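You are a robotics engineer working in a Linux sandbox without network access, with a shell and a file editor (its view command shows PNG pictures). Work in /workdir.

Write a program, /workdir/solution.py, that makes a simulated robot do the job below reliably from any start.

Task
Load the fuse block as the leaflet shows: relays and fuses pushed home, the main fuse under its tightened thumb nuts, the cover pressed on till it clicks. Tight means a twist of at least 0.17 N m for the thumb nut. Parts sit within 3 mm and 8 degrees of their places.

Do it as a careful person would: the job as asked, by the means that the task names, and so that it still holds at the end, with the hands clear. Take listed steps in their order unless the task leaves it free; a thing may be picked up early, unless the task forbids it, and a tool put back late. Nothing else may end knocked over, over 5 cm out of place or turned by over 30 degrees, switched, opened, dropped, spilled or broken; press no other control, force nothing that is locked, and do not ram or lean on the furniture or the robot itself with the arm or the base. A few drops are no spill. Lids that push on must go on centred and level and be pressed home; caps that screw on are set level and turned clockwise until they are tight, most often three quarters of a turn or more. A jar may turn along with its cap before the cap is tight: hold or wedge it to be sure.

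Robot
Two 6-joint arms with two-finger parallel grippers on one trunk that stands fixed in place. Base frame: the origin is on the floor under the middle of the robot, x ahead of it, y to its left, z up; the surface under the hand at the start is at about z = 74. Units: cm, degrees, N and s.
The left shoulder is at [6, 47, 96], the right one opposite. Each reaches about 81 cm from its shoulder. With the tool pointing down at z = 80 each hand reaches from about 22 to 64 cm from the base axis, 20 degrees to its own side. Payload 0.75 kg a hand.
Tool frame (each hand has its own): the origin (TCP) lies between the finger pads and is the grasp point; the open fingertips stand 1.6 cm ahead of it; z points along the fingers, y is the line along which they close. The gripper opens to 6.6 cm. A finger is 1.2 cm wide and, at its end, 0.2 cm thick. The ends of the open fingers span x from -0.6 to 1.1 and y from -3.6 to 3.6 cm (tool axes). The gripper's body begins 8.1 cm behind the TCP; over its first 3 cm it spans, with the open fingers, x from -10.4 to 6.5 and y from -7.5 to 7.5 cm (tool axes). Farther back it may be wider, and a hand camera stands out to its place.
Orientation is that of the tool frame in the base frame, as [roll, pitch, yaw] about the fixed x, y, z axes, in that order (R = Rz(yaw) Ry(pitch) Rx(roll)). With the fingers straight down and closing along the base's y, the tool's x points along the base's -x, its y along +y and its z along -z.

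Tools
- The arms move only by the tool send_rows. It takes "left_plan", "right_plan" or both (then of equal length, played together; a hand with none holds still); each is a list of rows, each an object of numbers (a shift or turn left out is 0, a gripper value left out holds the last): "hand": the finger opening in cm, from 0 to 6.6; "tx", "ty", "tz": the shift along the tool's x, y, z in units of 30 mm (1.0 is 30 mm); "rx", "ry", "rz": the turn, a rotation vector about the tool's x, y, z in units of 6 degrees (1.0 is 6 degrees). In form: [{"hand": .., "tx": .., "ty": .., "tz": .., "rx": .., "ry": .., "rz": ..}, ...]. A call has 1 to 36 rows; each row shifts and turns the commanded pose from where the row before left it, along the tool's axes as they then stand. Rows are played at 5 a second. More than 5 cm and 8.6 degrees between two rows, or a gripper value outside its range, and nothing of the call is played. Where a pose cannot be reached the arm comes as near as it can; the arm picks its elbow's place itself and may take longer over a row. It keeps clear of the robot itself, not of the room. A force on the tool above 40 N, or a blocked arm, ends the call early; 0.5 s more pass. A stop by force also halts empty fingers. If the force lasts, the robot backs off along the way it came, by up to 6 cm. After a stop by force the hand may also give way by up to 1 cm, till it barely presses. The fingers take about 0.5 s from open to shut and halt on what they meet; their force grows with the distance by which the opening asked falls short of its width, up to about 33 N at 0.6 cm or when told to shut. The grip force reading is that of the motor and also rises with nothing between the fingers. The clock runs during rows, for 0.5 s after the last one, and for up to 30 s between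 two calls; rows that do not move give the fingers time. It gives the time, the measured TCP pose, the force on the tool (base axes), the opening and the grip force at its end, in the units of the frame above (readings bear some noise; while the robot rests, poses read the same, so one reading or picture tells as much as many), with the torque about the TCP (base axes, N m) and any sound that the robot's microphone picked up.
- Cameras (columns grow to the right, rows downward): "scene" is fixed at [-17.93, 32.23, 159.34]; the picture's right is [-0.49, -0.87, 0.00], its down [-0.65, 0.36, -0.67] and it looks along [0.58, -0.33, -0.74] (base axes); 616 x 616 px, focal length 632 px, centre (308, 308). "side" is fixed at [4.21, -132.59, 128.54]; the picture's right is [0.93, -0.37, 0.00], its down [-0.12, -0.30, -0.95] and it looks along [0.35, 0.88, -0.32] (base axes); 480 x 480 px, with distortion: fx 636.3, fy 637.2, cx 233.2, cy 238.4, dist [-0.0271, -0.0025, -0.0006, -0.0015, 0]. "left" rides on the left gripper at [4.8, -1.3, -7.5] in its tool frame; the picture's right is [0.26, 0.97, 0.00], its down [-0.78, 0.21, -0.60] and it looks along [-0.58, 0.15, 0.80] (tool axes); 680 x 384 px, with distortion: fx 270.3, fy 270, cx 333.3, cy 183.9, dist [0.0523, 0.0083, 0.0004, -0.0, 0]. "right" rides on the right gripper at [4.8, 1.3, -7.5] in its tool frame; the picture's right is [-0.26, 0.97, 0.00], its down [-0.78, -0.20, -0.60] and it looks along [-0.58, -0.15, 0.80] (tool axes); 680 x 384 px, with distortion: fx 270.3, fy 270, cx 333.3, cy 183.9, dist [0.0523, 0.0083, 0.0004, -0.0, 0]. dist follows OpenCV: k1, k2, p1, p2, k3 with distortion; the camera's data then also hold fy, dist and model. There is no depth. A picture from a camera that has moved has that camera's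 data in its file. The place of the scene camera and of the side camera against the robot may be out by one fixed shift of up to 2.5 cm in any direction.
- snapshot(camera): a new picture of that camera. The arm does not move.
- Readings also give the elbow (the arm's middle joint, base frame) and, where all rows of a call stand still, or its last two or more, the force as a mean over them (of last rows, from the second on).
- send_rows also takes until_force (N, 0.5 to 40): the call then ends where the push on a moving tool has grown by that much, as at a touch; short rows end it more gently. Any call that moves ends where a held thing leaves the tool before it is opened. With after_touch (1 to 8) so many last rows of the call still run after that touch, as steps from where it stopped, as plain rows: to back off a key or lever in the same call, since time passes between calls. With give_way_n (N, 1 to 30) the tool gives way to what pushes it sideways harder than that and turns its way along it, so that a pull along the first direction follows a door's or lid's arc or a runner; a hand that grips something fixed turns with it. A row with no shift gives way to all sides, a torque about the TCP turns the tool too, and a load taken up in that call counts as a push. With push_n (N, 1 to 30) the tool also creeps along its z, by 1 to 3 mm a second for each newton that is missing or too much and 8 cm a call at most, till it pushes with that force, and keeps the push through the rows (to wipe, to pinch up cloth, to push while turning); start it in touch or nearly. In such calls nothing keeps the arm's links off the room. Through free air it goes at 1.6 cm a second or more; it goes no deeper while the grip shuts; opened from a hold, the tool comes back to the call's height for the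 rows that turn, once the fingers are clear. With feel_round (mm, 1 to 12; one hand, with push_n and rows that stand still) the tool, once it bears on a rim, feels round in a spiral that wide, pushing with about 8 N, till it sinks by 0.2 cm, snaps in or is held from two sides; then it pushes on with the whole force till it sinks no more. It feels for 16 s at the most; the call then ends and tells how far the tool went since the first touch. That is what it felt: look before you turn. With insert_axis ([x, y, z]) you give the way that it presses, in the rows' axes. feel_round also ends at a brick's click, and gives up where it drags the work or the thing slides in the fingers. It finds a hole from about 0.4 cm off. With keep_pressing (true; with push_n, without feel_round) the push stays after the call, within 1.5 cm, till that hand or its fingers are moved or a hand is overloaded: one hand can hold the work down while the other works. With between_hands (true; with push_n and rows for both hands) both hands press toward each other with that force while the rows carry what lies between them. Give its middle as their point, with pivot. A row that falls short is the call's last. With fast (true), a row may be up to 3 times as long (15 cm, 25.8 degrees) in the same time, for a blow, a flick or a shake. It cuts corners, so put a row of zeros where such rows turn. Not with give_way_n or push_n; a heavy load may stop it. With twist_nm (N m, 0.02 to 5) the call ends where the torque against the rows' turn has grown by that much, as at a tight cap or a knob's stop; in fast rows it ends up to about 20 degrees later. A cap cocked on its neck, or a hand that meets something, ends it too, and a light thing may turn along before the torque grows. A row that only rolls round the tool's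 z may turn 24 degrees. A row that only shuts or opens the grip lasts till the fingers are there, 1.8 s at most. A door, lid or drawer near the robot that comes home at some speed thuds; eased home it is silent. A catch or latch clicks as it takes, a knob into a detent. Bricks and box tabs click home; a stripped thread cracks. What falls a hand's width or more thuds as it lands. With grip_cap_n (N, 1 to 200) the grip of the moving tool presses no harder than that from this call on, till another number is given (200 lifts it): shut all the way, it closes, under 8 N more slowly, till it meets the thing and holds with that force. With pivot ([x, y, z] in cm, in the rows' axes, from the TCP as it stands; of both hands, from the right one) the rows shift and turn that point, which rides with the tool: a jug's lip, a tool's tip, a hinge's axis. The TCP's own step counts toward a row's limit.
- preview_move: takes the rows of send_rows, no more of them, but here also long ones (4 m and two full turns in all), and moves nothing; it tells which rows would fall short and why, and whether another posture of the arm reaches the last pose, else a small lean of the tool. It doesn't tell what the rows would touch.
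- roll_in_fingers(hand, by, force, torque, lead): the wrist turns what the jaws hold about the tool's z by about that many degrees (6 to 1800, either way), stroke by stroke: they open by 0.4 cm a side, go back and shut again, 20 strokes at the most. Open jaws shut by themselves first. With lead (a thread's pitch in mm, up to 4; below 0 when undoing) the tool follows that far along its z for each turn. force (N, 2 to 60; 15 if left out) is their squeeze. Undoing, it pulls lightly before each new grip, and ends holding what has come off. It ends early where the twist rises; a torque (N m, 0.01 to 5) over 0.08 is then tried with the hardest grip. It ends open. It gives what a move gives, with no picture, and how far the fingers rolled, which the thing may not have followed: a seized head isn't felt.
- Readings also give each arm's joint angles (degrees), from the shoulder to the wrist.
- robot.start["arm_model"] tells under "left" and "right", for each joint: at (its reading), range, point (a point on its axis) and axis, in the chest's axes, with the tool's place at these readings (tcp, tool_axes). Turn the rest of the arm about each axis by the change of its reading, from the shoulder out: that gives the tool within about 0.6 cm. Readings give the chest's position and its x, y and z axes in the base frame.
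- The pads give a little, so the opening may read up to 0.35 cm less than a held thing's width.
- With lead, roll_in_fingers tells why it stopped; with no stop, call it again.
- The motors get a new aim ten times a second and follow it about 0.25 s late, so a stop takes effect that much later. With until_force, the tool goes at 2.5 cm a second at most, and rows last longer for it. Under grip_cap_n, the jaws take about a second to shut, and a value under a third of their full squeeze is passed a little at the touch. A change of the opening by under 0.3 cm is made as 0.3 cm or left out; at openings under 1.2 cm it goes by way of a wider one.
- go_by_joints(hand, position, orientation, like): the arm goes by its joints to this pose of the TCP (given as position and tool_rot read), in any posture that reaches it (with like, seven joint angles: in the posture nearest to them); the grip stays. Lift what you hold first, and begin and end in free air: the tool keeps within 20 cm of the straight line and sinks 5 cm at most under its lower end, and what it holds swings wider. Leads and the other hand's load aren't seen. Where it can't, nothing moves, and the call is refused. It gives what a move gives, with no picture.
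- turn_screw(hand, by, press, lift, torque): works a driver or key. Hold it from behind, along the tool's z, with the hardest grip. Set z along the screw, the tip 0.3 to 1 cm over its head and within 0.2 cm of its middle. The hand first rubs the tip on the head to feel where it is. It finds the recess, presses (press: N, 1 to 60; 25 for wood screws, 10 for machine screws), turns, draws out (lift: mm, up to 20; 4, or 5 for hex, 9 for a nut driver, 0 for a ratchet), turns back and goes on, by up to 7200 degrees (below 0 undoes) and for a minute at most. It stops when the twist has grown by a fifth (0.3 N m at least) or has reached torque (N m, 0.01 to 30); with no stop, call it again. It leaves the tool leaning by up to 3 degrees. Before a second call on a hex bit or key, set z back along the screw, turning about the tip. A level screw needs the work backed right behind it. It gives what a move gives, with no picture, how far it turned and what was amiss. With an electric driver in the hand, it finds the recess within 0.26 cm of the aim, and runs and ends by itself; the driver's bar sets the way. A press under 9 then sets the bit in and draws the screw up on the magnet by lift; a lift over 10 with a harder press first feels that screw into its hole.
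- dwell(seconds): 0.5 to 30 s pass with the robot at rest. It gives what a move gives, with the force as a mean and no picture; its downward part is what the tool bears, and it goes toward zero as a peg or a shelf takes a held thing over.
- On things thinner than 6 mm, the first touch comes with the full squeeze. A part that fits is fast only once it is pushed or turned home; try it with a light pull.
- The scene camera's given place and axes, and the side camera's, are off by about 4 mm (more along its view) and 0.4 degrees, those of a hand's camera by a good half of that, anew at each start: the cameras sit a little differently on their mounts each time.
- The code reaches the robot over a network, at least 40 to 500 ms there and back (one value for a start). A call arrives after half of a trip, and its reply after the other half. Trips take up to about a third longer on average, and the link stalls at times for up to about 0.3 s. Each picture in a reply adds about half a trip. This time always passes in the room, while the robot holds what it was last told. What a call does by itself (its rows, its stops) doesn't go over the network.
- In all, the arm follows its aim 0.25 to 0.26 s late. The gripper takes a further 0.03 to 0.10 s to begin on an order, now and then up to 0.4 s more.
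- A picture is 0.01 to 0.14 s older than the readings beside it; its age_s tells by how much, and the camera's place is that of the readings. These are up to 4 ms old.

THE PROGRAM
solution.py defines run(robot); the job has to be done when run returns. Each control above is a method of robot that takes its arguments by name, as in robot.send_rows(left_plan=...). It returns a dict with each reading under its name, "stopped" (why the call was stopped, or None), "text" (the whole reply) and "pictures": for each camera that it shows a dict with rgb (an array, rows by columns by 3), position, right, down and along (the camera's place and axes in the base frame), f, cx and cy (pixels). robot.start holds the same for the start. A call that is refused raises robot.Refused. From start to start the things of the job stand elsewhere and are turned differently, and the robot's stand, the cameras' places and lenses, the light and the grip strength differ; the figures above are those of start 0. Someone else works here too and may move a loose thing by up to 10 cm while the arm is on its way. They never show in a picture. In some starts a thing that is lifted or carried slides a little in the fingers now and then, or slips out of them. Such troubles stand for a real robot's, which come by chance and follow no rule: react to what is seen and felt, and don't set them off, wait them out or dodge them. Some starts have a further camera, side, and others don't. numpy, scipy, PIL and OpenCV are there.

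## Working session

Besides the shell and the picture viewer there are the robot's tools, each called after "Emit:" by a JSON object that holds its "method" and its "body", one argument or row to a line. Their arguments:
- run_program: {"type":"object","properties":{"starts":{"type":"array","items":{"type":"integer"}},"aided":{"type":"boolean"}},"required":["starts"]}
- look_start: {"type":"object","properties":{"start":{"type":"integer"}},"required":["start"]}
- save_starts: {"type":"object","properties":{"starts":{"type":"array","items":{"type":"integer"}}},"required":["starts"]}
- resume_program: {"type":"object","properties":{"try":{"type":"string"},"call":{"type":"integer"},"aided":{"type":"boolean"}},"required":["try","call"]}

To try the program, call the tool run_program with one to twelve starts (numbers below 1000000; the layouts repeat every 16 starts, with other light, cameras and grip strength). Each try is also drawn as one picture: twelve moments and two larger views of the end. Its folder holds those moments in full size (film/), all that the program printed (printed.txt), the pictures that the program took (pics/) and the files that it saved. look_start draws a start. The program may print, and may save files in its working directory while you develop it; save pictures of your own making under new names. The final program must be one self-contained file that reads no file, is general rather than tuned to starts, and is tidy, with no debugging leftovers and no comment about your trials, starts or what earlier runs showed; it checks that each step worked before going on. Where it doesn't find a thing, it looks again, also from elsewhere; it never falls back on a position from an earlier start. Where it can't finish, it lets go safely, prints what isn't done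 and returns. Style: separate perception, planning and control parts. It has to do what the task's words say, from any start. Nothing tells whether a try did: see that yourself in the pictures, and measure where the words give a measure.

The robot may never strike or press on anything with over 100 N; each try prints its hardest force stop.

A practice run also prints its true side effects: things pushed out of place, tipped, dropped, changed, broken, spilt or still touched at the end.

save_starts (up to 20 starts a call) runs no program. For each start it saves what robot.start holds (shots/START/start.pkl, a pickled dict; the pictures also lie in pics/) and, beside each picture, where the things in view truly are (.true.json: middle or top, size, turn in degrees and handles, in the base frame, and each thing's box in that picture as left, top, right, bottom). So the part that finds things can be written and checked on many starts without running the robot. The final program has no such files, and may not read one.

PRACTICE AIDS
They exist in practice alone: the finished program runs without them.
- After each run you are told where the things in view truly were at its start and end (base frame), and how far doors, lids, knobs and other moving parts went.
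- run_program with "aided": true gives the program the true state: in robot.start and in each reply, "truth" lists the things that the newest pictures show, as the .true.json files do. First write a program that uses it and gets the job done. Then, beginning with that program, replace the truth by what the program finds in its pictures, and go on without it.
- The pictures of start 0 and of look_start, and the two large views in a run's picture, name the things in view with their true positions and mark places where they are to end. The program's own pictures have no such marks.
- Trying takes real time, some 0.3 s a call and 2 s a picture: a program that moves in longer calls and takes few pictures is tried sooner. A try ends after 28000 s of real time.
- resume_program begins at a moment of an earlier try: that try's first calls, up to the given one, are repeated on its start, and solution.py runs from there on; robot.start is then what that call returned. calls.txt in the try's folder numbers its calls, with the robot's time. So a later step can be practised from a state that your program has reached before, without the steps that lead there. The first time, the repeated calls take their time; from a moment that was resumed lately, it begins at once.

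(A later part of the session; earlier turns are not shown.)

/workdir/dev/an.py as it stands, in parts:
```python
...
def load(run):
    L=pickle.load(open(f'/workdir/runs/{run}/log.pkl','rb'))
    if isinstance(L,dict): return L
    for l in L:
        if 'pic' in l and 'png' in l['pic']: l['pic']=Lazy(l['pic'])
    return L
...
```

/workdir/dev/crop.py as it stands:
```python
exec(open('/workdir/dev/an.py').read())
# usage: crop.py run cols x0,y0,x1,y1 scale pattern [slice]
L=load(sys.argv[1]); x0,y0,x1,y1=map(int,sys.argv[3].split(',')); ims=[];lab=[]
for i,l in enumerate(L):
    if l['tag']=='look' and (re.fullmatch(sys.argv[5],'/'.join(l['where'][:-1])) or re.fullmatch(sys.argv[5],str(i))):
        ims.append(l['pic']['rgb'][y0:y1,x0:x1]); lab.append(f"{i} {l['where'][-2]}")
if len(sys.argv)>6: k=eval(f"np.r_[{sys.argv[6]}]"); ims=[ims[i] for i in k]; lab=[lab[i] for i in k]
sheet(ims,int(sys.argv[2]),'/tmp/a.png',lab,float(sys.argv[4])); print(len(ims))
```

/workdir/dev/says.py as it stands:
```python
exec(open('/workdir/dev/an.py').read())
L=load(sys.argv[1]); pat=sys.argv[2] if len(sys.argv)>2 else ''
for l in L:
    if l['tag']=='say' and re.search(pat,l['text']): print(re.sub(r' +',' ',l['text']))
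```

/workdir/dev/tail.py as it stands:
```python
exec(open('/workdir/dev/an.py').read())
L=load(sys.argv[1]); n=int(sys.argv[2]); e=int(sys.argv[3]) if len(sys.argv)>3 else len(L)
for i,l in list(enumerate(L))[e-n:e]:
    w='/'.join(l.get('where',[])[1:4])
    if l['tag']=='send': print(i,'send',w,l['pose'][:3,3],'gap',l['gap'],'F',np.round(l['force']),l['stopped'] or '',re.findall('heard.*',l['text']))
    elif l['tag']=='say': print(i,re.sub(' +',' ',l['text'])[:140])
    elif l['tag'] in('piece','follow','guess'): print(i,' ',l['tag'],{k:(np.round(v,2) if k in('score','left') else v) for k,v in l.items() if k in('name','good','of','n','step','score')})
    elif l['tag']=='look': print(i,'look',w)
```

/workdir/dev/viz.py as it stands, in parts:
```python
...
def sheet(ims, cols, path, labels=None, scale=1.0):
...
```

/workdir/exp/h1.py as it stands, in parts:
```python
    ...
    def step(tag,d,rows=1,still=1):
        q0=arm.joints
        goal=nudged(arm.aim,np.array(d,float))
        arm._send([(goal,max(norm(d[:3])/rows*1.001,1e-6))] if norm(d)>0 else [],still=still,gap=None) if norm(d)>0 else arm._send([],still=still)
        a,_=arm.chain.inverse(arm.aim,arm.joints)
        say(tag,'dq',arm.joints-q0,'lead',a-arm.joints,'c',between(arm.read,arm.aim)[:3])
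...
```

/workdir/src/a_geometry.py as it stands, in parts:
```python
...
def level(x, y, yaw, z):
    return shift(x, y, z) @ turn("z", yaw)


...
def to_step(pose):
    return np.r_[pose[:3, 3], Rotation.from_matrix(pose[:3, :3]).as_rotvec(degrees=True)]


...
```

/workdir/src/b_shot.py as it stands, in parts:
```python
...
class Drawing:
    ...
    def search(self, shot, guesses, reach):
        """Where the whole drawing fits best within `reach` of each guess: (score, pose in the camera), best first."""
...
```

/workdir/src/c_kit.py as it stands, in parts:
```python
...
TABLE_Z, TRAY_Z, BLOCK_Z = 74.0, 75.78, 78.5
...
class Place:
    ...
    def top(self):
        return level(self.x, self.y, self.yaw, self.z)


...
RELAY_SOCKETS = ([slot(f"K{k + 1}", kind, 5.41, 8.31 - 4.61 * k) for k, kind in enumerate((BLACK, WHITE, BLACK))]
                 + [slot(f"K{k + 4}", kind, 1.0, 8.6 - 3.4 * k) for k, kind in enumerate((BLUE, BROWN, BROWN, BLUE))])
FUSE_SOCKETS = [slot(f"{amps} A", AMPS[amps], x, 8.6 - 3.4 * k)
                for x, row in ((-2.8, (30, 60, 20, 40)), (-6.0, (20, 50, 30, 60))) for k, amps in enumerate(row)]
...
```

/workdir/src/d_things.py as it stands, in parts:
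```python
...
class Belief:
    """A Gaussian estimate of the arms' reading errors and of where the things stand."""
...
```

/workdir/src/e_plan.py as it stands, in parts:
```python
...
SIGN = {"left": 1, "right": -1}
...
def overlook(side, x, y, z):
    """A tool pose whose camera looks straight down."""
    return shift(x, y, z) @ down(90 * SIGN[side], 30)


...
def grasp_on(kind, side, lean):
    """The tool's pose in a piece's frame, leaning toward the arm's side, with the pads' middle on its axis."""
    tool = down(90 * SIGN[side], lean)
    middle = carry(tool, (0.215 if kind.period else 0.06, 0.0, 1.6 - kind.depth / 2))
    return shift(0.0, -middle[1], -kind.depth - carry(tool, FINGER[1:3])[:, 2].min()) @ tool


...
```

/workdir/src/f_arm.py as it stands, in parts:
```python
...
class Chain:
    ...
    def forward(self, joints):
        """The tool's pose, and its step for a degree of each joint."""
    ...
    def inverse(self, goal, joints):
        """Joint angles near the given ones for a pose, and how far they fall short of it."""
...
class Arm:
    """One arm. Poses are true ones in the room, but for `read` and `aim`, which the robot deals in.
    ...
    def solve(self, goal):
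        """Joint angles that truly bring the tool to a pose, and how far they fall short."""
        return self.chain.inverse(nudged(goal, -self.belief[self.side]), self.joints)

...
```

```bash
cd /workdir && python3 - <<'E'
exec(open('/workdir/dev/an.py').read())
for run in ['031_start17','031_start20']:
    L=load(run); step=''
    print(run)
    for i,l in enumerate(L):
        if l['tag']=='say' and ('PLUG' in l['text'] or 'CHECKPOINT' in l['text']): step=l['text']
        if l['tag']=='look': li=i; fol=[]
        if l['tag']=='follow' and l['name']=='block': fol.append((l['good'],l['n']))
        if l['tag']=='say' and re.search('unseen|regained|LOST|SLID|RETRY',l['text']): print('  ',step[:16],li,'/'.join(L[li]['where'][-3:-1]),l['text'][:70],fol)
E
python3 dev/says.py 031_start21 | tail -32; python3 dev/says.py 031_start28 | tail -14; cat runs/031_start21/printed.txt
```

```text
031_start17
   CHECKPOINT 6 614 1532 take/close_in LOST main fuse []
   CHECKPOINT 6 614 1580 enter/bring   block not regained [(11, 12), (11, 12), (12, 12), (11, 12)]
   CHECKPOINT 6 614 1588 bring/offset   block unseen [(7, 7), (8, 8), (3, 3), (8, 8), (8, 8), (8, 8)]
   CHECKPOINT 6 614 1600 line_up/offset   block unseen [(7, 7), (7, 7), (3, 5), (7, 7), (7, 7)]
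   CHECKPOINT 6 614 1611 line_up/offset   block unseen [(6, 6), (10, 10), (6, 6), (10, 10), (10, 10), (10, 10)]
   CHECKPOINT 6 614 1646 line_up/offset   block unseen [(6, 6), (8, 8), (8, 8), (8, 8), (8, 8)]
   CHECKPOINT 6 614 1661 line_up/offset   block unseen [(6, 6), (10, 10), (10, 10), (5, 5), (10, 10)]
   CHECKPOINT 6 614 1679 enter/offset   block unseen [(8, 8), (8, 8), (3, 5), (8, 8), (8, 8), (8, 8)]
   CHECKPOINT 5 675 1743 enter/bring   block not regained [(11, 11), (11, 11), (11, 11), (3, 4), (11, 11)]
   CHECKPOINT 5 675 1752 bring/offset   block unseen [(7, 7), (7, 7), (7, 7), (1, 1), (1, 2), (7, 7)]
   CHECKPOINT 5 675 1764 line_up/offset   block unseen [(6, 7), (6, 7), (6, 7), (1, 1), (2, 2), (6, 7)]
   CHECKPOINT 5 675 1776 line_up/offset   block unseen [(7, 7), (7, 7), (7, 7), (7, 7), (7, 7)]
   CHECKPOINT 5 675 1816 line_up/offset   block unseen [(4, 4), (4, 4), (4, 4), (2, 2), (4, 4)]
   CHECKPOINT 5 675 1829 line_up/offset   block unseen [(4, 4), (5, 5), (2, 2), (4, 4)]
   CHECKPOINT 5 675 1862 line_up/offset   block unseen [(5, 6), (5, 5), (2, 3), (3, 4), (5, 6), (5, 5)]
   CHECKPOINT 5 675 1874 line_up/offset   block unseen [(7, 7), (7, 7), (2, 2), (2, 2), (7, 7)]
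   CHECKPOINT 5 675 1908 line_up/offset   block unseen [(8, 9), (8, 8), (2, 2), (8, 8), (2, 2), (8, 8)]
   CHECKPOINT 5 675 1920 line_up/offset   block unseen [(7, 7), (7, 7), (2, 2), (7, 7), (7, 7), (7, 7)]
   CHECKPOINT 5 675 1959 line_up/offset   block unseen [(8, 9), (8, 9), (3, 3), (8, 9), (3, 3), (8, 9)]
   CHECKPOINT 5 675 1971 line_up/offset   block unseen [(8, 8), (8, 8), (8, 8), (8, 8), (8, 8), (8, 8)]
   CHECKPOINT 5 675 2006 line_up/offset   block unseen [(7, 8), (7, 7), (7, 7), (2, 2), (7, 7), (7, 7)]
   CHECKPOINT 5 675 2018 line_up/offset   block unseen [(7, 8), (7, 8), (2, 2), (2, 2), (1, 3), (7, 8)]
   CHECKPOINT 5 675 2055 line_up/offset   SLID [-0.01  0.25 -0.07  0.03  0.13 -0.00] [(9, 9)]
   CHECKPOINT 5 675 2062 line_up/offset   block unseen [(7, 8), (7, 8), (7, 8), (7, 8), (7, 8), (7, 8)]
   CHECKPOINT 5 675 2083 enter/offset   block unseen [(7, 7), (7, 7), (7, 7), (7, 7)]
   CHECKPOINT 4 797 2120 run_down/inspect   block unseen [(7, 7), (7, 7), (7, 7), (7, 7)]
   CHECKPOINT 4 797 2135 run_down/inspect   block unseen [(7, 7), (7, 7), (7, 7), (7, 7)]
   CHECKPOINT 4 797 2152 run_down/inspect   block unseen [(7, 7), (7, 7), (7, 7), (7, 7)]
   CHECKPOINT 4 797 2169 run_down/inspect   block unseen [(7, 8), (7, 8), (7, 8), (7, 8)]
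   CHECKPOINT 4 797 2186 run_down/inspect   block unseen [(7, 7), (7, 7), (7, 7), (7, 7), (7, 7)]
   CHECKPOINT 4 797 2206 run_down/inspect   block unseen [(8, 8), (8, 8), (8, 8), (8, 8), (8, 8)]
   CHECKPOINT 4 797 2226 run_down/inspect   block unseen [(7, 7), (7, 7), (7, 7), (7, 7), (7, 7)]
   CHECKPOINT 4 797 2244 run_down/inspect   block unseen [(8, 8), (8, 8), (8, 8), (8, 8), (8, 8)]
   CHECKPOINT 4 797 2264 run_down/inspect   block unseen [(8, 8), (8, 8), (8, 8), (8, 8), (8, 8)]
   CHECKPOINT 4 797 2284 run_down/inspect   block unseen [(7, 7), (7, 7), (7, 7), (7, 7)]
   CHECKPOINT 4 797 2320 run_down/inspect   block unseen [(8, 8), (8, 8), (8, 8), (8, 8), (8, 8)]
   CHECKPOINT 4 797 2338 run_down/inspect   block unseen [(8, 8), (8, 8), (8, 8), (8, 8)]
   CHECKPOINT 4 797 2360 run_down/inspect   block unseen [(7, 7), (7, 7), (7, 7), (7, 7), (7, 7)]
   CHECKPOINT 4 797 2387 run_down/inspect   block unseen [(8, 8), (8, 8), (8, 8), (8, 8), (8, 8)]
031_start20
   CHECKPOINT 6 620 1582 enter/bring   block not regained [(13, 14), (13, 14), (1, 1), (13, 14)]
   CHECKPOINT 6 620 1590 bring/offset   block unseen [(7, 7), (7, 7), (2, 2), (2, 2), (7, 7)]
   CHECKPOINT 6 620 1628 enter/offset   block unseen [(8, 8), (8, 8), (8, 8), (8, 8), (8, 8), (8, 8)]
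   CHECKPOINT 5 663 1696 enter/bring   block not regained [(9, 9), (9, 9), (9, 9), (9, 9)]
   CHECKPOINT 5 663 1704 bring/offset   block unseen [(7, 7), (7, 7), (2, 2), (3, 4), (1, 1), (7, 7)]
   CHECKPOINT 5 663 1716 line_up/offset   block unseen [(6, 6), (6, 6), (6, 6), (6, 6), (6, 6)]
   CHECKPOINT 5 663 1731 line_up/offset   block unseen [(6, 6), (6, 6), (2, 2), (6, 6)]
   CHECKPOINT 5 663 1764 line_up/offset   block unseen [(7, 7), (7, 7), (2, 2), (7, 7)]
   CHECKPOINT 5 663 1774 line_up/offset   block unseen [(7, 7), (7, 7), (2, 2), (7, 7)]
   CHECKPOINT 5 663 1811 line_up/offset   block unseen [(7, 7), (7, 7), (2, 2), (7, 7), (7, 7)]
   CHECKPOINT 5 663 1822 line_up/offset   block unseen [(7, 7), (7, 7), (8, 8), (7, 7), (7, 7)]
   CHECKPOINT 4 738 1891 run_down/inspect   block unseen [(7, 7), (7, 7), (7, 7), (7, 7)]
   CHECKPOINT 4 738 1912 run_down/inspect   block unseen [(7, 7), (7, 7), (7, 7), (7, 7)]
   CHECKPOINT 4 738 1927 run_down/inspect   block unseen [(7, 7), (7, 7), (7, 7), (7, 7), (7, 7)]
   CHECKPOINT 4 738 1945 run_down/inspect   block unseen [(7, 7), (7, 7), (7, 7), (7, 7), (7, 7), (7, 7)]
   CHECKPOINT 4 738 1989 run_down/inspect   block unseen [(7, 7), (7, 7), (7, 7), (7, 7), (7, 7)]
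   CHECKPOINT 4 738 2007 run_down/inspect   block unseen [(7, 7), (7, 7), (7, 7), (7, 7), (7, 7)]
   CHECKPOINT 4 738 2027 run_down/inspect   block unseen [(8, 8), (8, 9), (8, 9), (8, 9), (8, 9)]
   CHECKPOINT 4 738 2051 run_down/inspect   block unseen [(7, 7), (7, 7), (7, 7), (7, 7), (7, 7)]
   CHECKPOINT 4 738 2069 run_down/inspect   block unseen [(7, 7), (7, 7), (7, 7), (7, 7), (7, 7)]
   CHECKPOINT 4 738 2087 run_down/inspect   block unseen [(7, 7), (7, 7), (7, 7), (7, 7), (7, 7)]
   CHECKPOINT 4 738 2105 run_down/inspect   block unseen [(7, 7), (7, 7), (7, 7), (7, 7), (7, 7), (7, 7)]
   CHECKPOINT 4 738 2128 run_down/inspect   block unseen [(7, 7), (7, 7), (7, 7), (7, 7), (7, 7)]
   CHECKPOINT 4 738 2157 run_down/inspect   block unseen [(7, 7), (7, 7), (7, 7), (7, 7), (7, 7)]
   CHECKPOINT 4 738 2200 run_down/inspect   block unseen [(7, 7), (7, 7), (7, 7), (7, 7), (7, 7)]
   CHECKPOINT 1 116 2670 enter/bring   block not regained [(12, 15), (12, 15), (6, 8), (6, 8), (12, 15)]
rises [ 11.28 15.19 13.03 14.40 12.61 14.96] [-0.08 0.17 0.08]
mount left [ 4.73 -1.22 -7.38] 1
found block [48.19 -3.67 0.34] from [ 46.00 3.00 92.00]
CHECKPOINT 21 13 29.50
PLUG K1
found tray [55.05 30.62 -7.66] from [ 44.00 32.00 96.00]
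take black relay gap 2.69 off [-0.03 0.08 0.10 -0.03 -0.03 0.03] lean 30.00
 bring [-0.05 0.07 2.33 0.26 0.47 -0.10] F 0.10 
 line_up [ 0.04 0.09 1.60 0.01 -0.05 0.35] F -2.10 
 line_up [-0.03 0.10 1.48 0.11 0.04 -0.09] F 0.10 
 rub [ 0.00 0.00] [ 0.07 0.18 0.71 -0.01 0.18 0.30] 9.30
 enter [ 0.02 0.19 0.65 -0.33 0.27 0.29] F 11.70 
 press [ 0.04 0.06 0.48 -0.36 0.31 0.48] F 17.90 
 press [ 0.04 -0.02 0.05 -0.25 0.41 0.46] F 21.20 heard: snap
 snapped True
 inspect K1 [ 0.07 -0.01 0.03 -0.00 0.00 0.37]
CHECKPOINT 20 54 99.40
PLUG K2
take white relay gap 2.69 off [ 0.06 0.18 0.20 0.31 -0.06 -0.13] lean 30.00
 bring [ 0.14 0.17 2.96 0.02 0.12 0.12] F 0.10 
 line_up [ 0.08 0.29 1.69 0.18 0.03 0.18] F 2.60 
 line_up [ 0.05 -0.06 1.67 -0.12 0.04 -0.09] F 1.70 
 rub [ 0.00 0.00] [-0.00 0.01 0.58 -0.03 0.11 0.17] 2.40
 enter [-0.02 0.02 0.59 -0.03 0.01 0.09] F 7.80 
 press [-0.00 -0.01 0.48 -0.29 0.18 0.49] F 15.70 
 press [ 0.01 -0.08 0.37 -0.18 0.22 0.23] F 20.90 
RETRY the left hand can't reach so far
PLUG K2
RETRY something stops the left arm
PLUG K2
RETRY the left hand can't reach so far
TROUBLE the left hand can't reach so far
 down 0.42 9.90
 down 0.44 9.40
 down 0.43 8.70
 down 0.41 7.50
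 down 0.42 7.50
 down 0.42 6.30
 down 0.42 6.10
 down 0.42 5.50
RETRY the black relay is out of reach
PLUG K3
RETRY the black relay is out of reach
PLUG K3
RETRY the black relay is out of reach
TROUBLE the black relay is out of reach
Trying again: the left hand can't reach so far.
Trying again: something stops the left arm.
Stopped: the left hand can't reach so far. Not done: the white relay at K2; the black relay at K3; the blue relay at K4; the brown relay at K5; the brown relay at K6; the blue relay at K7; the 30 A fuse at 30 A; the 60 A fuse at 60 A; the 20 A fuse at 20 A; the 40 A fuse at 40 A; the 20 A fuse at 20 A; the 50 A fuse at 50 A; the 30 A fuse at 30 A; the 60 A fuse at 60 A; the main fuse; the nut on the far stud; tightening the nut on the far stud; the nut on the near stud; tightening the nut on the near stud; the cover.
The hands couldn't be taken clear: the left hand can't reach so far.
```

```bash
cd /workdir && python3 dev/tail.py 031_start21 26; python3 - <<'E'
exec(open('/workdir/dev/an.py').read())
L=load('031_start21')
for l in L:
    if l['tag']=='send' and 'reach' in l['text']: print(l['text'][-900:]); break
L=load('031_start28')
lk=[(i,l) for i,l in enumerate(L) if l['tag']=='look']
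for i,l in lk[-8:]: print(i,l['side'],l['where'][-3:],{k:l['mean'][v] for k,v in l['spans'].items()})
E
python3 dev/tail.py 031_start28 40
```

```text
194  enter [-0.02 0.02 0.59 -0.03 0.01 0.09] F 7.80 
195 send plug/snap_in/press [ 53.94   0.16  81.05] gap 2.69 F [-13.00  12.00  16.00]  []
197 look plug/snap_in/press
198   follow {'name': 'block', 'n': 40, 'good': 40}
199   piece {'name': 'white relay', 'good': 6, 'of': 6, 'step': array([ 0.00, -0.01,  0.01, -0.01,  0.01,  0.06])}
200  press [-0.00 -0.01 0.48 -0.29 0.18 0.49] F 15.70 
201 send plug/snap_in/press [ 53.95   0.09  80.94] gap 2.69 F [-2.00  2.00 21.00]  []
203 look plug/snap_in/press
204   follow {'name': 'block', 'n': 40, 'good': 40}
205   piece {'name': 'white relay', 'good': 6, 'of': 6, 'step': array([ 0.00, -0.02,  0.01, -0.01,  0.01,  0.11])}
206  press [ 0.01 -0.08 0.37 -0.18 0.22 0.23] F 20.90 
207 send plug/snap_in/press [ 53.90   0.15  80.57] gap 2.69 F [ 20.00 -14.00  24.00]  ['heard: snap']
208 RETRY the left hand can't reach so far
209 PLUG K2
210 send plug/snap_in/enter [ 52.62   1.40  80.91] gap 2.7 F [ 19.00 -12.00   3.00] stopped in row 7 (left hand): the force on the tool passed its limit at 40 N (the readings are from after the stop); the commanded pose is now the measured one []
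212 send plug/snap_in/enter [ 52.67   1.44  80.97] gap 2.7 F [10.00 -7.00 -1.00] stopped in row 11 (left hand): the force on the tool passed its limit at 40 N (the readings are from after the stop); the commanded pose is now the measured one []
214 send plug/snap_in/enter [ 52.64   1.46  80.99] gap 2.7 F [ 2.00 -2.00 -2.00] stopped in row 9 (left hand): the force on the tool passed its limit at 40 N (the readings are from after the stop); the commanded pose is now the measured one []
216 RETRY something stops the left arm
217 PLUG K2
218 RETRY the left hand can't reach so far
219 TROUBLE the left hand can't reach so far
: 155.1
left_position: [53.84, 0.65, 81.21]
left_tool_rot: [177.9, -33.7, -88.0]
left_force: [19.7, -14.5, 23.6]
left_moment: [0.02, 0.07, -0.3]
left_finger_gap: 2.69
left_grasp_force: 33.4
left_joint angles: [36.2, 67.5, 0.0, 30.4, 30.5, 64.8, 118.4]
left_elbow: [30.21, 29.3, 102.01]
left hand out of reach, approached as far as the arm can: row 3 (row 3: joint 2 at its end (1 is at the shoulder); short by 0.3 cm and 0.0 degrees)
right_position: [27.59, -42.08, 102.79]
right_tool_rot: [179.4, 1.5, 179.8]
right_force: [0.5, 0.0, -1.0]
right_moment: [-0.01, 0.04, -0.04]
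right_finger_gap: 6.6
right_grasp_force: 0.0
right_joint angles: [12.6, -26.9, 0.0, 122.1, 0.2, 83.3, 12.8]
right_elbow: [-2.1, -48.79, 125.41]
left joints allow a turn about the tool's z of: [290.0, -50.0]
chest position: [-0.05, -0.0, 96.0]
chest axes: [[1.0, 0.0, 0.0004], [0.0, 1.0, 0.0], [-0.0004, 0.0, 1.0]]
heard: snap
230 left ['take', 'close_in', 'look'] {'left': array([ 0.09,  0.65, -0.20, -0.61,  2.20,  0.34]), 'right': array([ 0.00,  0.00,  0.00,  0.00,  0.00,  0.00]), 'block': array([47.64, -4.03, -1.01]), 'tray': array([ 42.07,  31.35,  21.22])}
235 left ['take', 'close_in', 'look'] {'left': array([ 0.07,  0.76,  0.22, -2.32,  1.86,  0.51]), 'right': array([ 0.00,  0.00,  0.00,  0.00,  0.00,  0.00]), 'block': array([47.64, -3.97, -0.94]), 'tray': array([ 42.76,  31.79,  22.48])}
239 left ['take', 'close_in', 'look'] {'left': array([ 0.09,  0.84,  0.23, -2.20,  1.59,  0.68]), 'right': array([ 0.00,  0.00,  0.00,  0.00,  0.00,  0.00]), 'block': array([47.64, -3.97, -0.95]), 'tray': array([ 42.79,  31.79,  22.38])}
243 left ['take', 'close_in', 'look'] {'left': array([ 0.10,  0.84,  0.22, -2.08,  1.54,  0.77]), 'right': array([ 0.00,  0.00,  0.00,  0.00,  0.00,  0.00]), 'block': array([47.64, -3.97, -0.96]), 'tray': array([ 42.80,  31.80,  22.35])}
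246 left ['fetch_plug_in', 'take', 'look'] {'left': array([ 0.11,  0.85,  0.24, -2.09,  1.56,  0.82]), 'right': array([ 0.00,  0.00,  0.00,  0.00,  0.00,  0.00]), 'block': array([47.64, -3.97, -0.95]), 'tray': array([ 42.80,  31.80,  22.35])}
253 left ['fetch_plug_in', 'take', 'look'] {'left': array([ 0.12,  0.84,  0.26, -2.06,  1.44,  0.82]), 'right': array([ 0.00,  0.00,  0.00,  0.00,  0.00,  0.00]), 'block': array([47.63, -3.97, -0.96]), 'tray': array([ 42.82,  31.80,  22.30])}
261 left ['fetch_plug_in', 'set_down', 'look'] {'left': array([ 0.12,  0.84,  0.26, -2.06,  1.44,  0.82]), 'right': array([ 0.00,  0.00,  0.00,  0.00,  0.00,  0.00]), 'block': array([47.63, -3.97, -0.96]), 'tray': array([ 42.82,  31.80,  22.30])}
306 right ['take', 'close_in', 'look'] {'left': array([ 0.12,  0.84,  0.26, -2.06,  1.44,  0.82]), 'right': array([ 0.00,  0.00,  0.00,  0.00,  0.00,  0.00]), 'block': array([47.63, -3.97, -0.96]), 'tray': array([ 42.82,  31.80,  22.30]), 'black relay': array([32.11, -0.24,  0.29])}
280  down 0.41 7.50
281 send plug/fetch_plug_in/set_down [ 32.11   0.30  77.67] gap 2.69 F [-3.00  3.00  8.00]  []
283  down 0.42 7.50
284 send plug/fetch_plug_in/set_down [ 32.11   0.30  77.67] gap 2.69 F [-0.00 -0.00  6.00]  []
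286  down 0.42 6.30
287 send plug/fetch_plug_in/set_down [ 32.10   0.33  77.67] gap 2.69 F [ 0.00 -2.00  6.00]  []
289  down 0.42 6.10
290 send plug/fetch_plug_in/set_down [ 32.10   0.34  77.67] gap 2.69 F [-2.00  0.00  6.00]  []
292  down 0.42 5.50
293 send plug/fetch_plug_in/set_down [ 31.94   0.86  77.10] gap 3.78 F [-2.00  4.00  3.00]  []
294 send plug/fetch_plug_in/set_down [ 31.96   0.95  79.62] gap 3.78 F [ 4.00 -6.00 -9.00]  []
296 send plug/fetch_plug_in/set_down [ 32.10   0.97  82.34] gap 3.78 F [ 1.00 -1.00 -8.00]  []
298 send plug/fetch_plug_in/use [ 32.11   0.97  89.97] gap 3.78 F [ 1.00 -2.00 -8.00]  []
300 send plug/fetch_plug_in/use [  27.86   41.82  102.57] gap 3.78 F [ 8.00 -3.00  2.00]  []
302 send plug/fetch_plug_in/take [31.81 -1.03 86.15] gap 4.41 F [-5.00 -9.00  2.00]  []
304 send plug/fetch_plug_in/take [32.22 -0.75 86.51] gap 4.41 F [ 7.00  9.00 -6.00]  []
306 look plug/fetch_plug_in/take
307   follow {'name': 'block', 'n': 18, 'good': 18}
308   guess {'name': 'black relay', 'score': np.float64(0.84)}
309   follow {'name': 'black relay', 'n': 3, 'good': 3}
310 RETRY the black relay is out of reach
311 PLUG K3
312 RETRY the black relay is out of reach
313 PLUG K3
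314 RETRY the black relay is out of reach
315 TROUBLE the black relay is out of reach
316 send park/travel/lift [32.09 -1.05 89.77] gap 4.41 F [ 1.00  1.00 -8.00]  []
318 send park/travel/go [ 27.98 -42.09 102.43] gap 4.41 F [ 7.00  2.00  1.00]  []
```

```bash
cd /workdir && python3 dev/crop.py 031_start28 2 0,0,680,384 1 '261|306' && cp /tmp/a.png /tmp/b.png && python3 dev/crop.py 031_start17 2 0,0,680,384 1 '1580|1600|1743|1764|2120|1532' && python3 - <<'E'
exec(open('/workdir/dev/an.py').read())
L=load('031_start28')
for i in (307,308,309): print({k:(to_step(v) if getattr(v,'shape',0)==(4,4) else v) for k,v in L[i].items()})
import pickle
E
```

```text
2
6
{'tag': 'follow', 'where': ['attempt', 'plug', 'fetch_plug_in', 'take', 'close_in', 'regain', '<genexpr>', 'follow'], 'name': 'block', 'n': 18, 'good': 18, 'enough': 14, 'left': np.float64(0.5551007033306221), 'seen': array([  16.73,   -1.69,   14.51, -171.12,   17.12,   13.81])}
{'tag': 'guess', 'where': ['attempt', 'plug', 'fetch_plug_in', 'take', 'close_in', 'find'], 'name': 'black relay', 'score': 0.841196596622467, 'pose': array([  32.32,   -0.03,   77.60,   -0.00,    0.00, -180.00])}
{'tag': 'follow', 'where': ['attempt', 'plug', 'fetch_plug_in', 'take', 'close_in', 'find', 'track', 'follow'], 'name': 'black relay', 'n': 3, 'good': 3, 'enough': 3.0, 'left': np.float64(0.7079479582487004), 'seen': array([   1.21,   -2.56,   17.60,  -19.82, -169.21,  -10.93])}
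```

View /tmp/b.png

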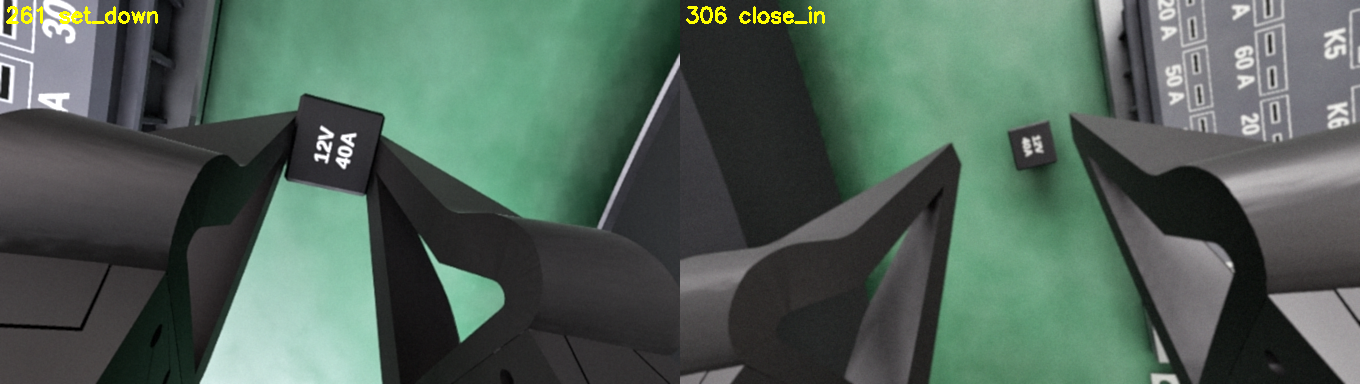

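View /tmp/a.png

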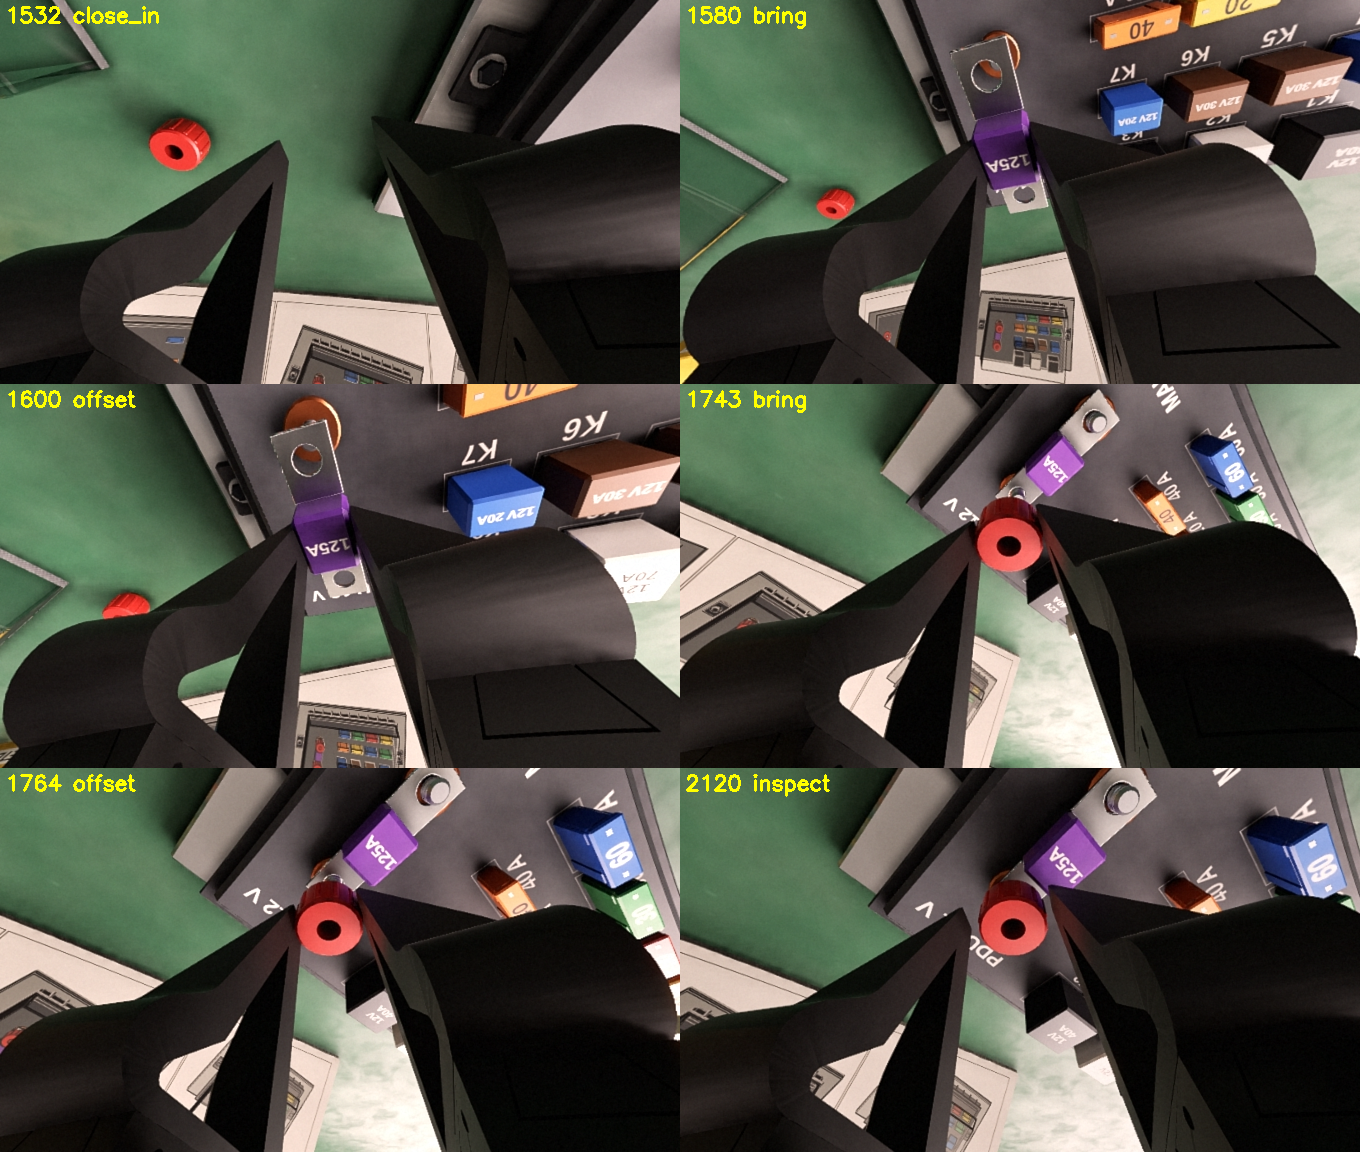

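```bash
cd /workdir && ls runs/031_start21 runs/031_start21/film && python3 - <<'E'
exec(open('/workdir/dev/an.py').read())
import glob
f=sorted(glob.glob('/workdir/runs/031_start21/film/*'))
ims=[cv2.imread(x)[:,:,::-1] for x in f[-2:]]
print([i.shape for i in ims])
sheet(ims,2,'/tmp/a.png',f[-2:],1.0)
st=pickle.load(open(sorted(glob.glob('/workdir/shots/*/start.pkl'))[0],'rb'))
class R: start=st
b=Belief()
for side in ('left','right'):
    arm=Arm(R,side,b); print(side,arm.chain.limits.T)
    arm.joints=arm.chain.inverse(overlook(side,46,3*SIGN[side],92),arm.joints)[0]
    for s in RELAY_SOCKETS+FUSE_SOCKETS[3:4]+FUSE_SOCKETS[7:]:
        for lean in (30,35,40,45):
            tool=level(47.9,-3.8,0,BLOCK_Z)@s.top@grasp_on(s.kind,side,lean)
            q,short=arm.solve(tool)
            J=arm.chain.forward(q)[1]
            lead=np.degrees(J[2]*-30)/100/arm.SPRING
            if short<0.05 and (q[1]>55): print(' ',s.name,lean,q,'lead',lead[:4])
E
```

```text
runs/031_start21:
calls.txt
cp_20.pkl
cp_21.pkl
film
film.png
log.pkl
pics
printed.txt
solution.py

runs/031_start21/film:
00_0s.png
01_17s.png
02_29s.png
03_49s.png
04_64s.png
05_75s.png
06_88s.png
07_100s.png
08_112s.png
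09_135s.png
10_153s.png
11_163s.png
[(400, 640, 3), (400, 640, 3)]
left [[-175.00 -104.00    2.00 -175.00 -105.00 -175.00]
 [ 175.00   70.00  178.00  175.00  126.00  175.00]]
  K1 30 [  34.01   57.30   50.24   29.25   58.13  111.42] lead [ 0.00  4.95  2.05 -1.97]
  K1 35 [  32.73   56.00   54.88   36.43   54.42  104.85] lead [ 0.00  4.93  2.05 -2.25]
  K1 40 [ 31.49  55.29  58.64  44.24  51.84  97.59] lead [ 0.00  4.91  2.05 -2.50]
  K1 45 [ 30.31  55.11  61.68  52.45  50.40  89.90] lead [ 0.00  4.89  2.04 -2.72]
  K2 30 [  37.68   67.60   29.62   25.78   65.64  120.43] lead [ 0.00  5.20  2.15 -1.96]
  K2 35 [  36.51   64.09   38.61   32.53   59.11  113.94] lead [ 0.00  5.18  2.17 -2.25]
  K2 40 [  35.38   62.17   44.73   40.05   54.61  106.85] lead [ 0.00  5.17  2.17 -2.50]
  K2 45 [ 34.30  61.17  49.30  48.22  51.62  99.16] lead [ 0.00  5.15  2.16 -2.73]
  K6 30 [  41.88   58.90   47.05   26.72   55.99  120.24] lead [ 0.00  5.08  2.13 -1.79]
  K6 35 [  40.74   56.97   52.92   34.11   50.88  113.27] lead [ 0.00  5.06  2.14 -2.04]
  K6 40 [  39.63   55.80   57.61   42.57   47.09  105.18] lead [ 0.00  5.04  2.14 -2.27]
  K6 45 [ 38.57  55.25  61.40  51.91  44.66  96.19] lead [ 0.00  5.03  2.14 -2.47]
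  K7 30 [  44.30   68.63   27.56   23.53   63.83  127.51] lead [ 0.00  5.28  2.21 -1.78]
  K7 35 [  43.24   64.22   38.36   30.38   55.78  120.67] lead [ 0.00  5.27  2.23 -2.04]
  K7 40 [  42.22   61.86   45.36   38.30   50.23  113.00] lead [ 0.00  5.25  2.24 -2.27]
  K7 45 [  41.24   60.56   50.55   47.30   46.39  104.31] lead [ 0.00  5.24  2.24 -2.48]
  40 A 30 [  46.89   57.68   49.48   25.44   52.79  124.88] lead [ 0.00  5.09  2.16 -1.63]
  40 A 35 [  45.82   55.65   55.58   33.09   47.13  117.54] lead [ 0.00  5.08  2.17 -1.86]
right [[-175.00 -104.00    2.00 -175.00 -105.00 -175.00]
 [ 175.00   70.00  178.00  175.00  126.00  175.00]]
  K2 30 [  37.50   66.87   31.10   25.98   65.04  119.89] lead [-0.00  5.19  2.15 -1.96]
  K2 35 [  36.33   63.61   39.61   32.75   58.78  113.44] lead [-0.00  5.17  2.16 -2.25]
  K2 40 [  35.19   61.79   45.53   40.28   54.42  106.36] lead [-0.00  5.15  2.16 -2.51]
  K2 45 [ 34.11  60.85  49.99  48.45  51.52  98.66] lead [-0.00  5.14  2.16 -2.73]
  K3 30 [  33.82   56.97   50.92   29.40   57.92  111.03] lead [-0.00  4.94  2.05 -1.98]
  K3 35 [  32.53   55.71   55.46   36.60   54.29  104.44] lead [-0.00  4.92  2.05 -2.25]
  K3 40 [ 31.29  55.04  59.16  44.41  51.78  97.18] lead [-0.00  4.90  2.04 -2.50]
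  K4 30 [  43.86   66.17   32.51   24.20   61.73  125.93] lead [-0.00  5.24  2.19 -1.78]
  K4 35 [  42.79   62.63   41.56   31.12   54.62  119.20] lead [-0.00  5.23  2.21 -2.04]
  K4 40 [  41.75   60.61   47.91   39.14   49.50  111.48] lead [-0.00  5.22  2.22 -2.27]
  K4 45 [  40.76   59.49   52.76   48.21   45.96  102.73] lead [-0.00  5.20  2.22 -2.48]
  K5 30 [  41.41   57.69   49.49   27.24   55.11  119.07] lead [-0.00  5.04  2.12 -1.79]
  K5 35 [  40.25   55.95   54.99   34.74   50.27  112.01] lead [-0.00  5.02  2.13 -2.04]
```

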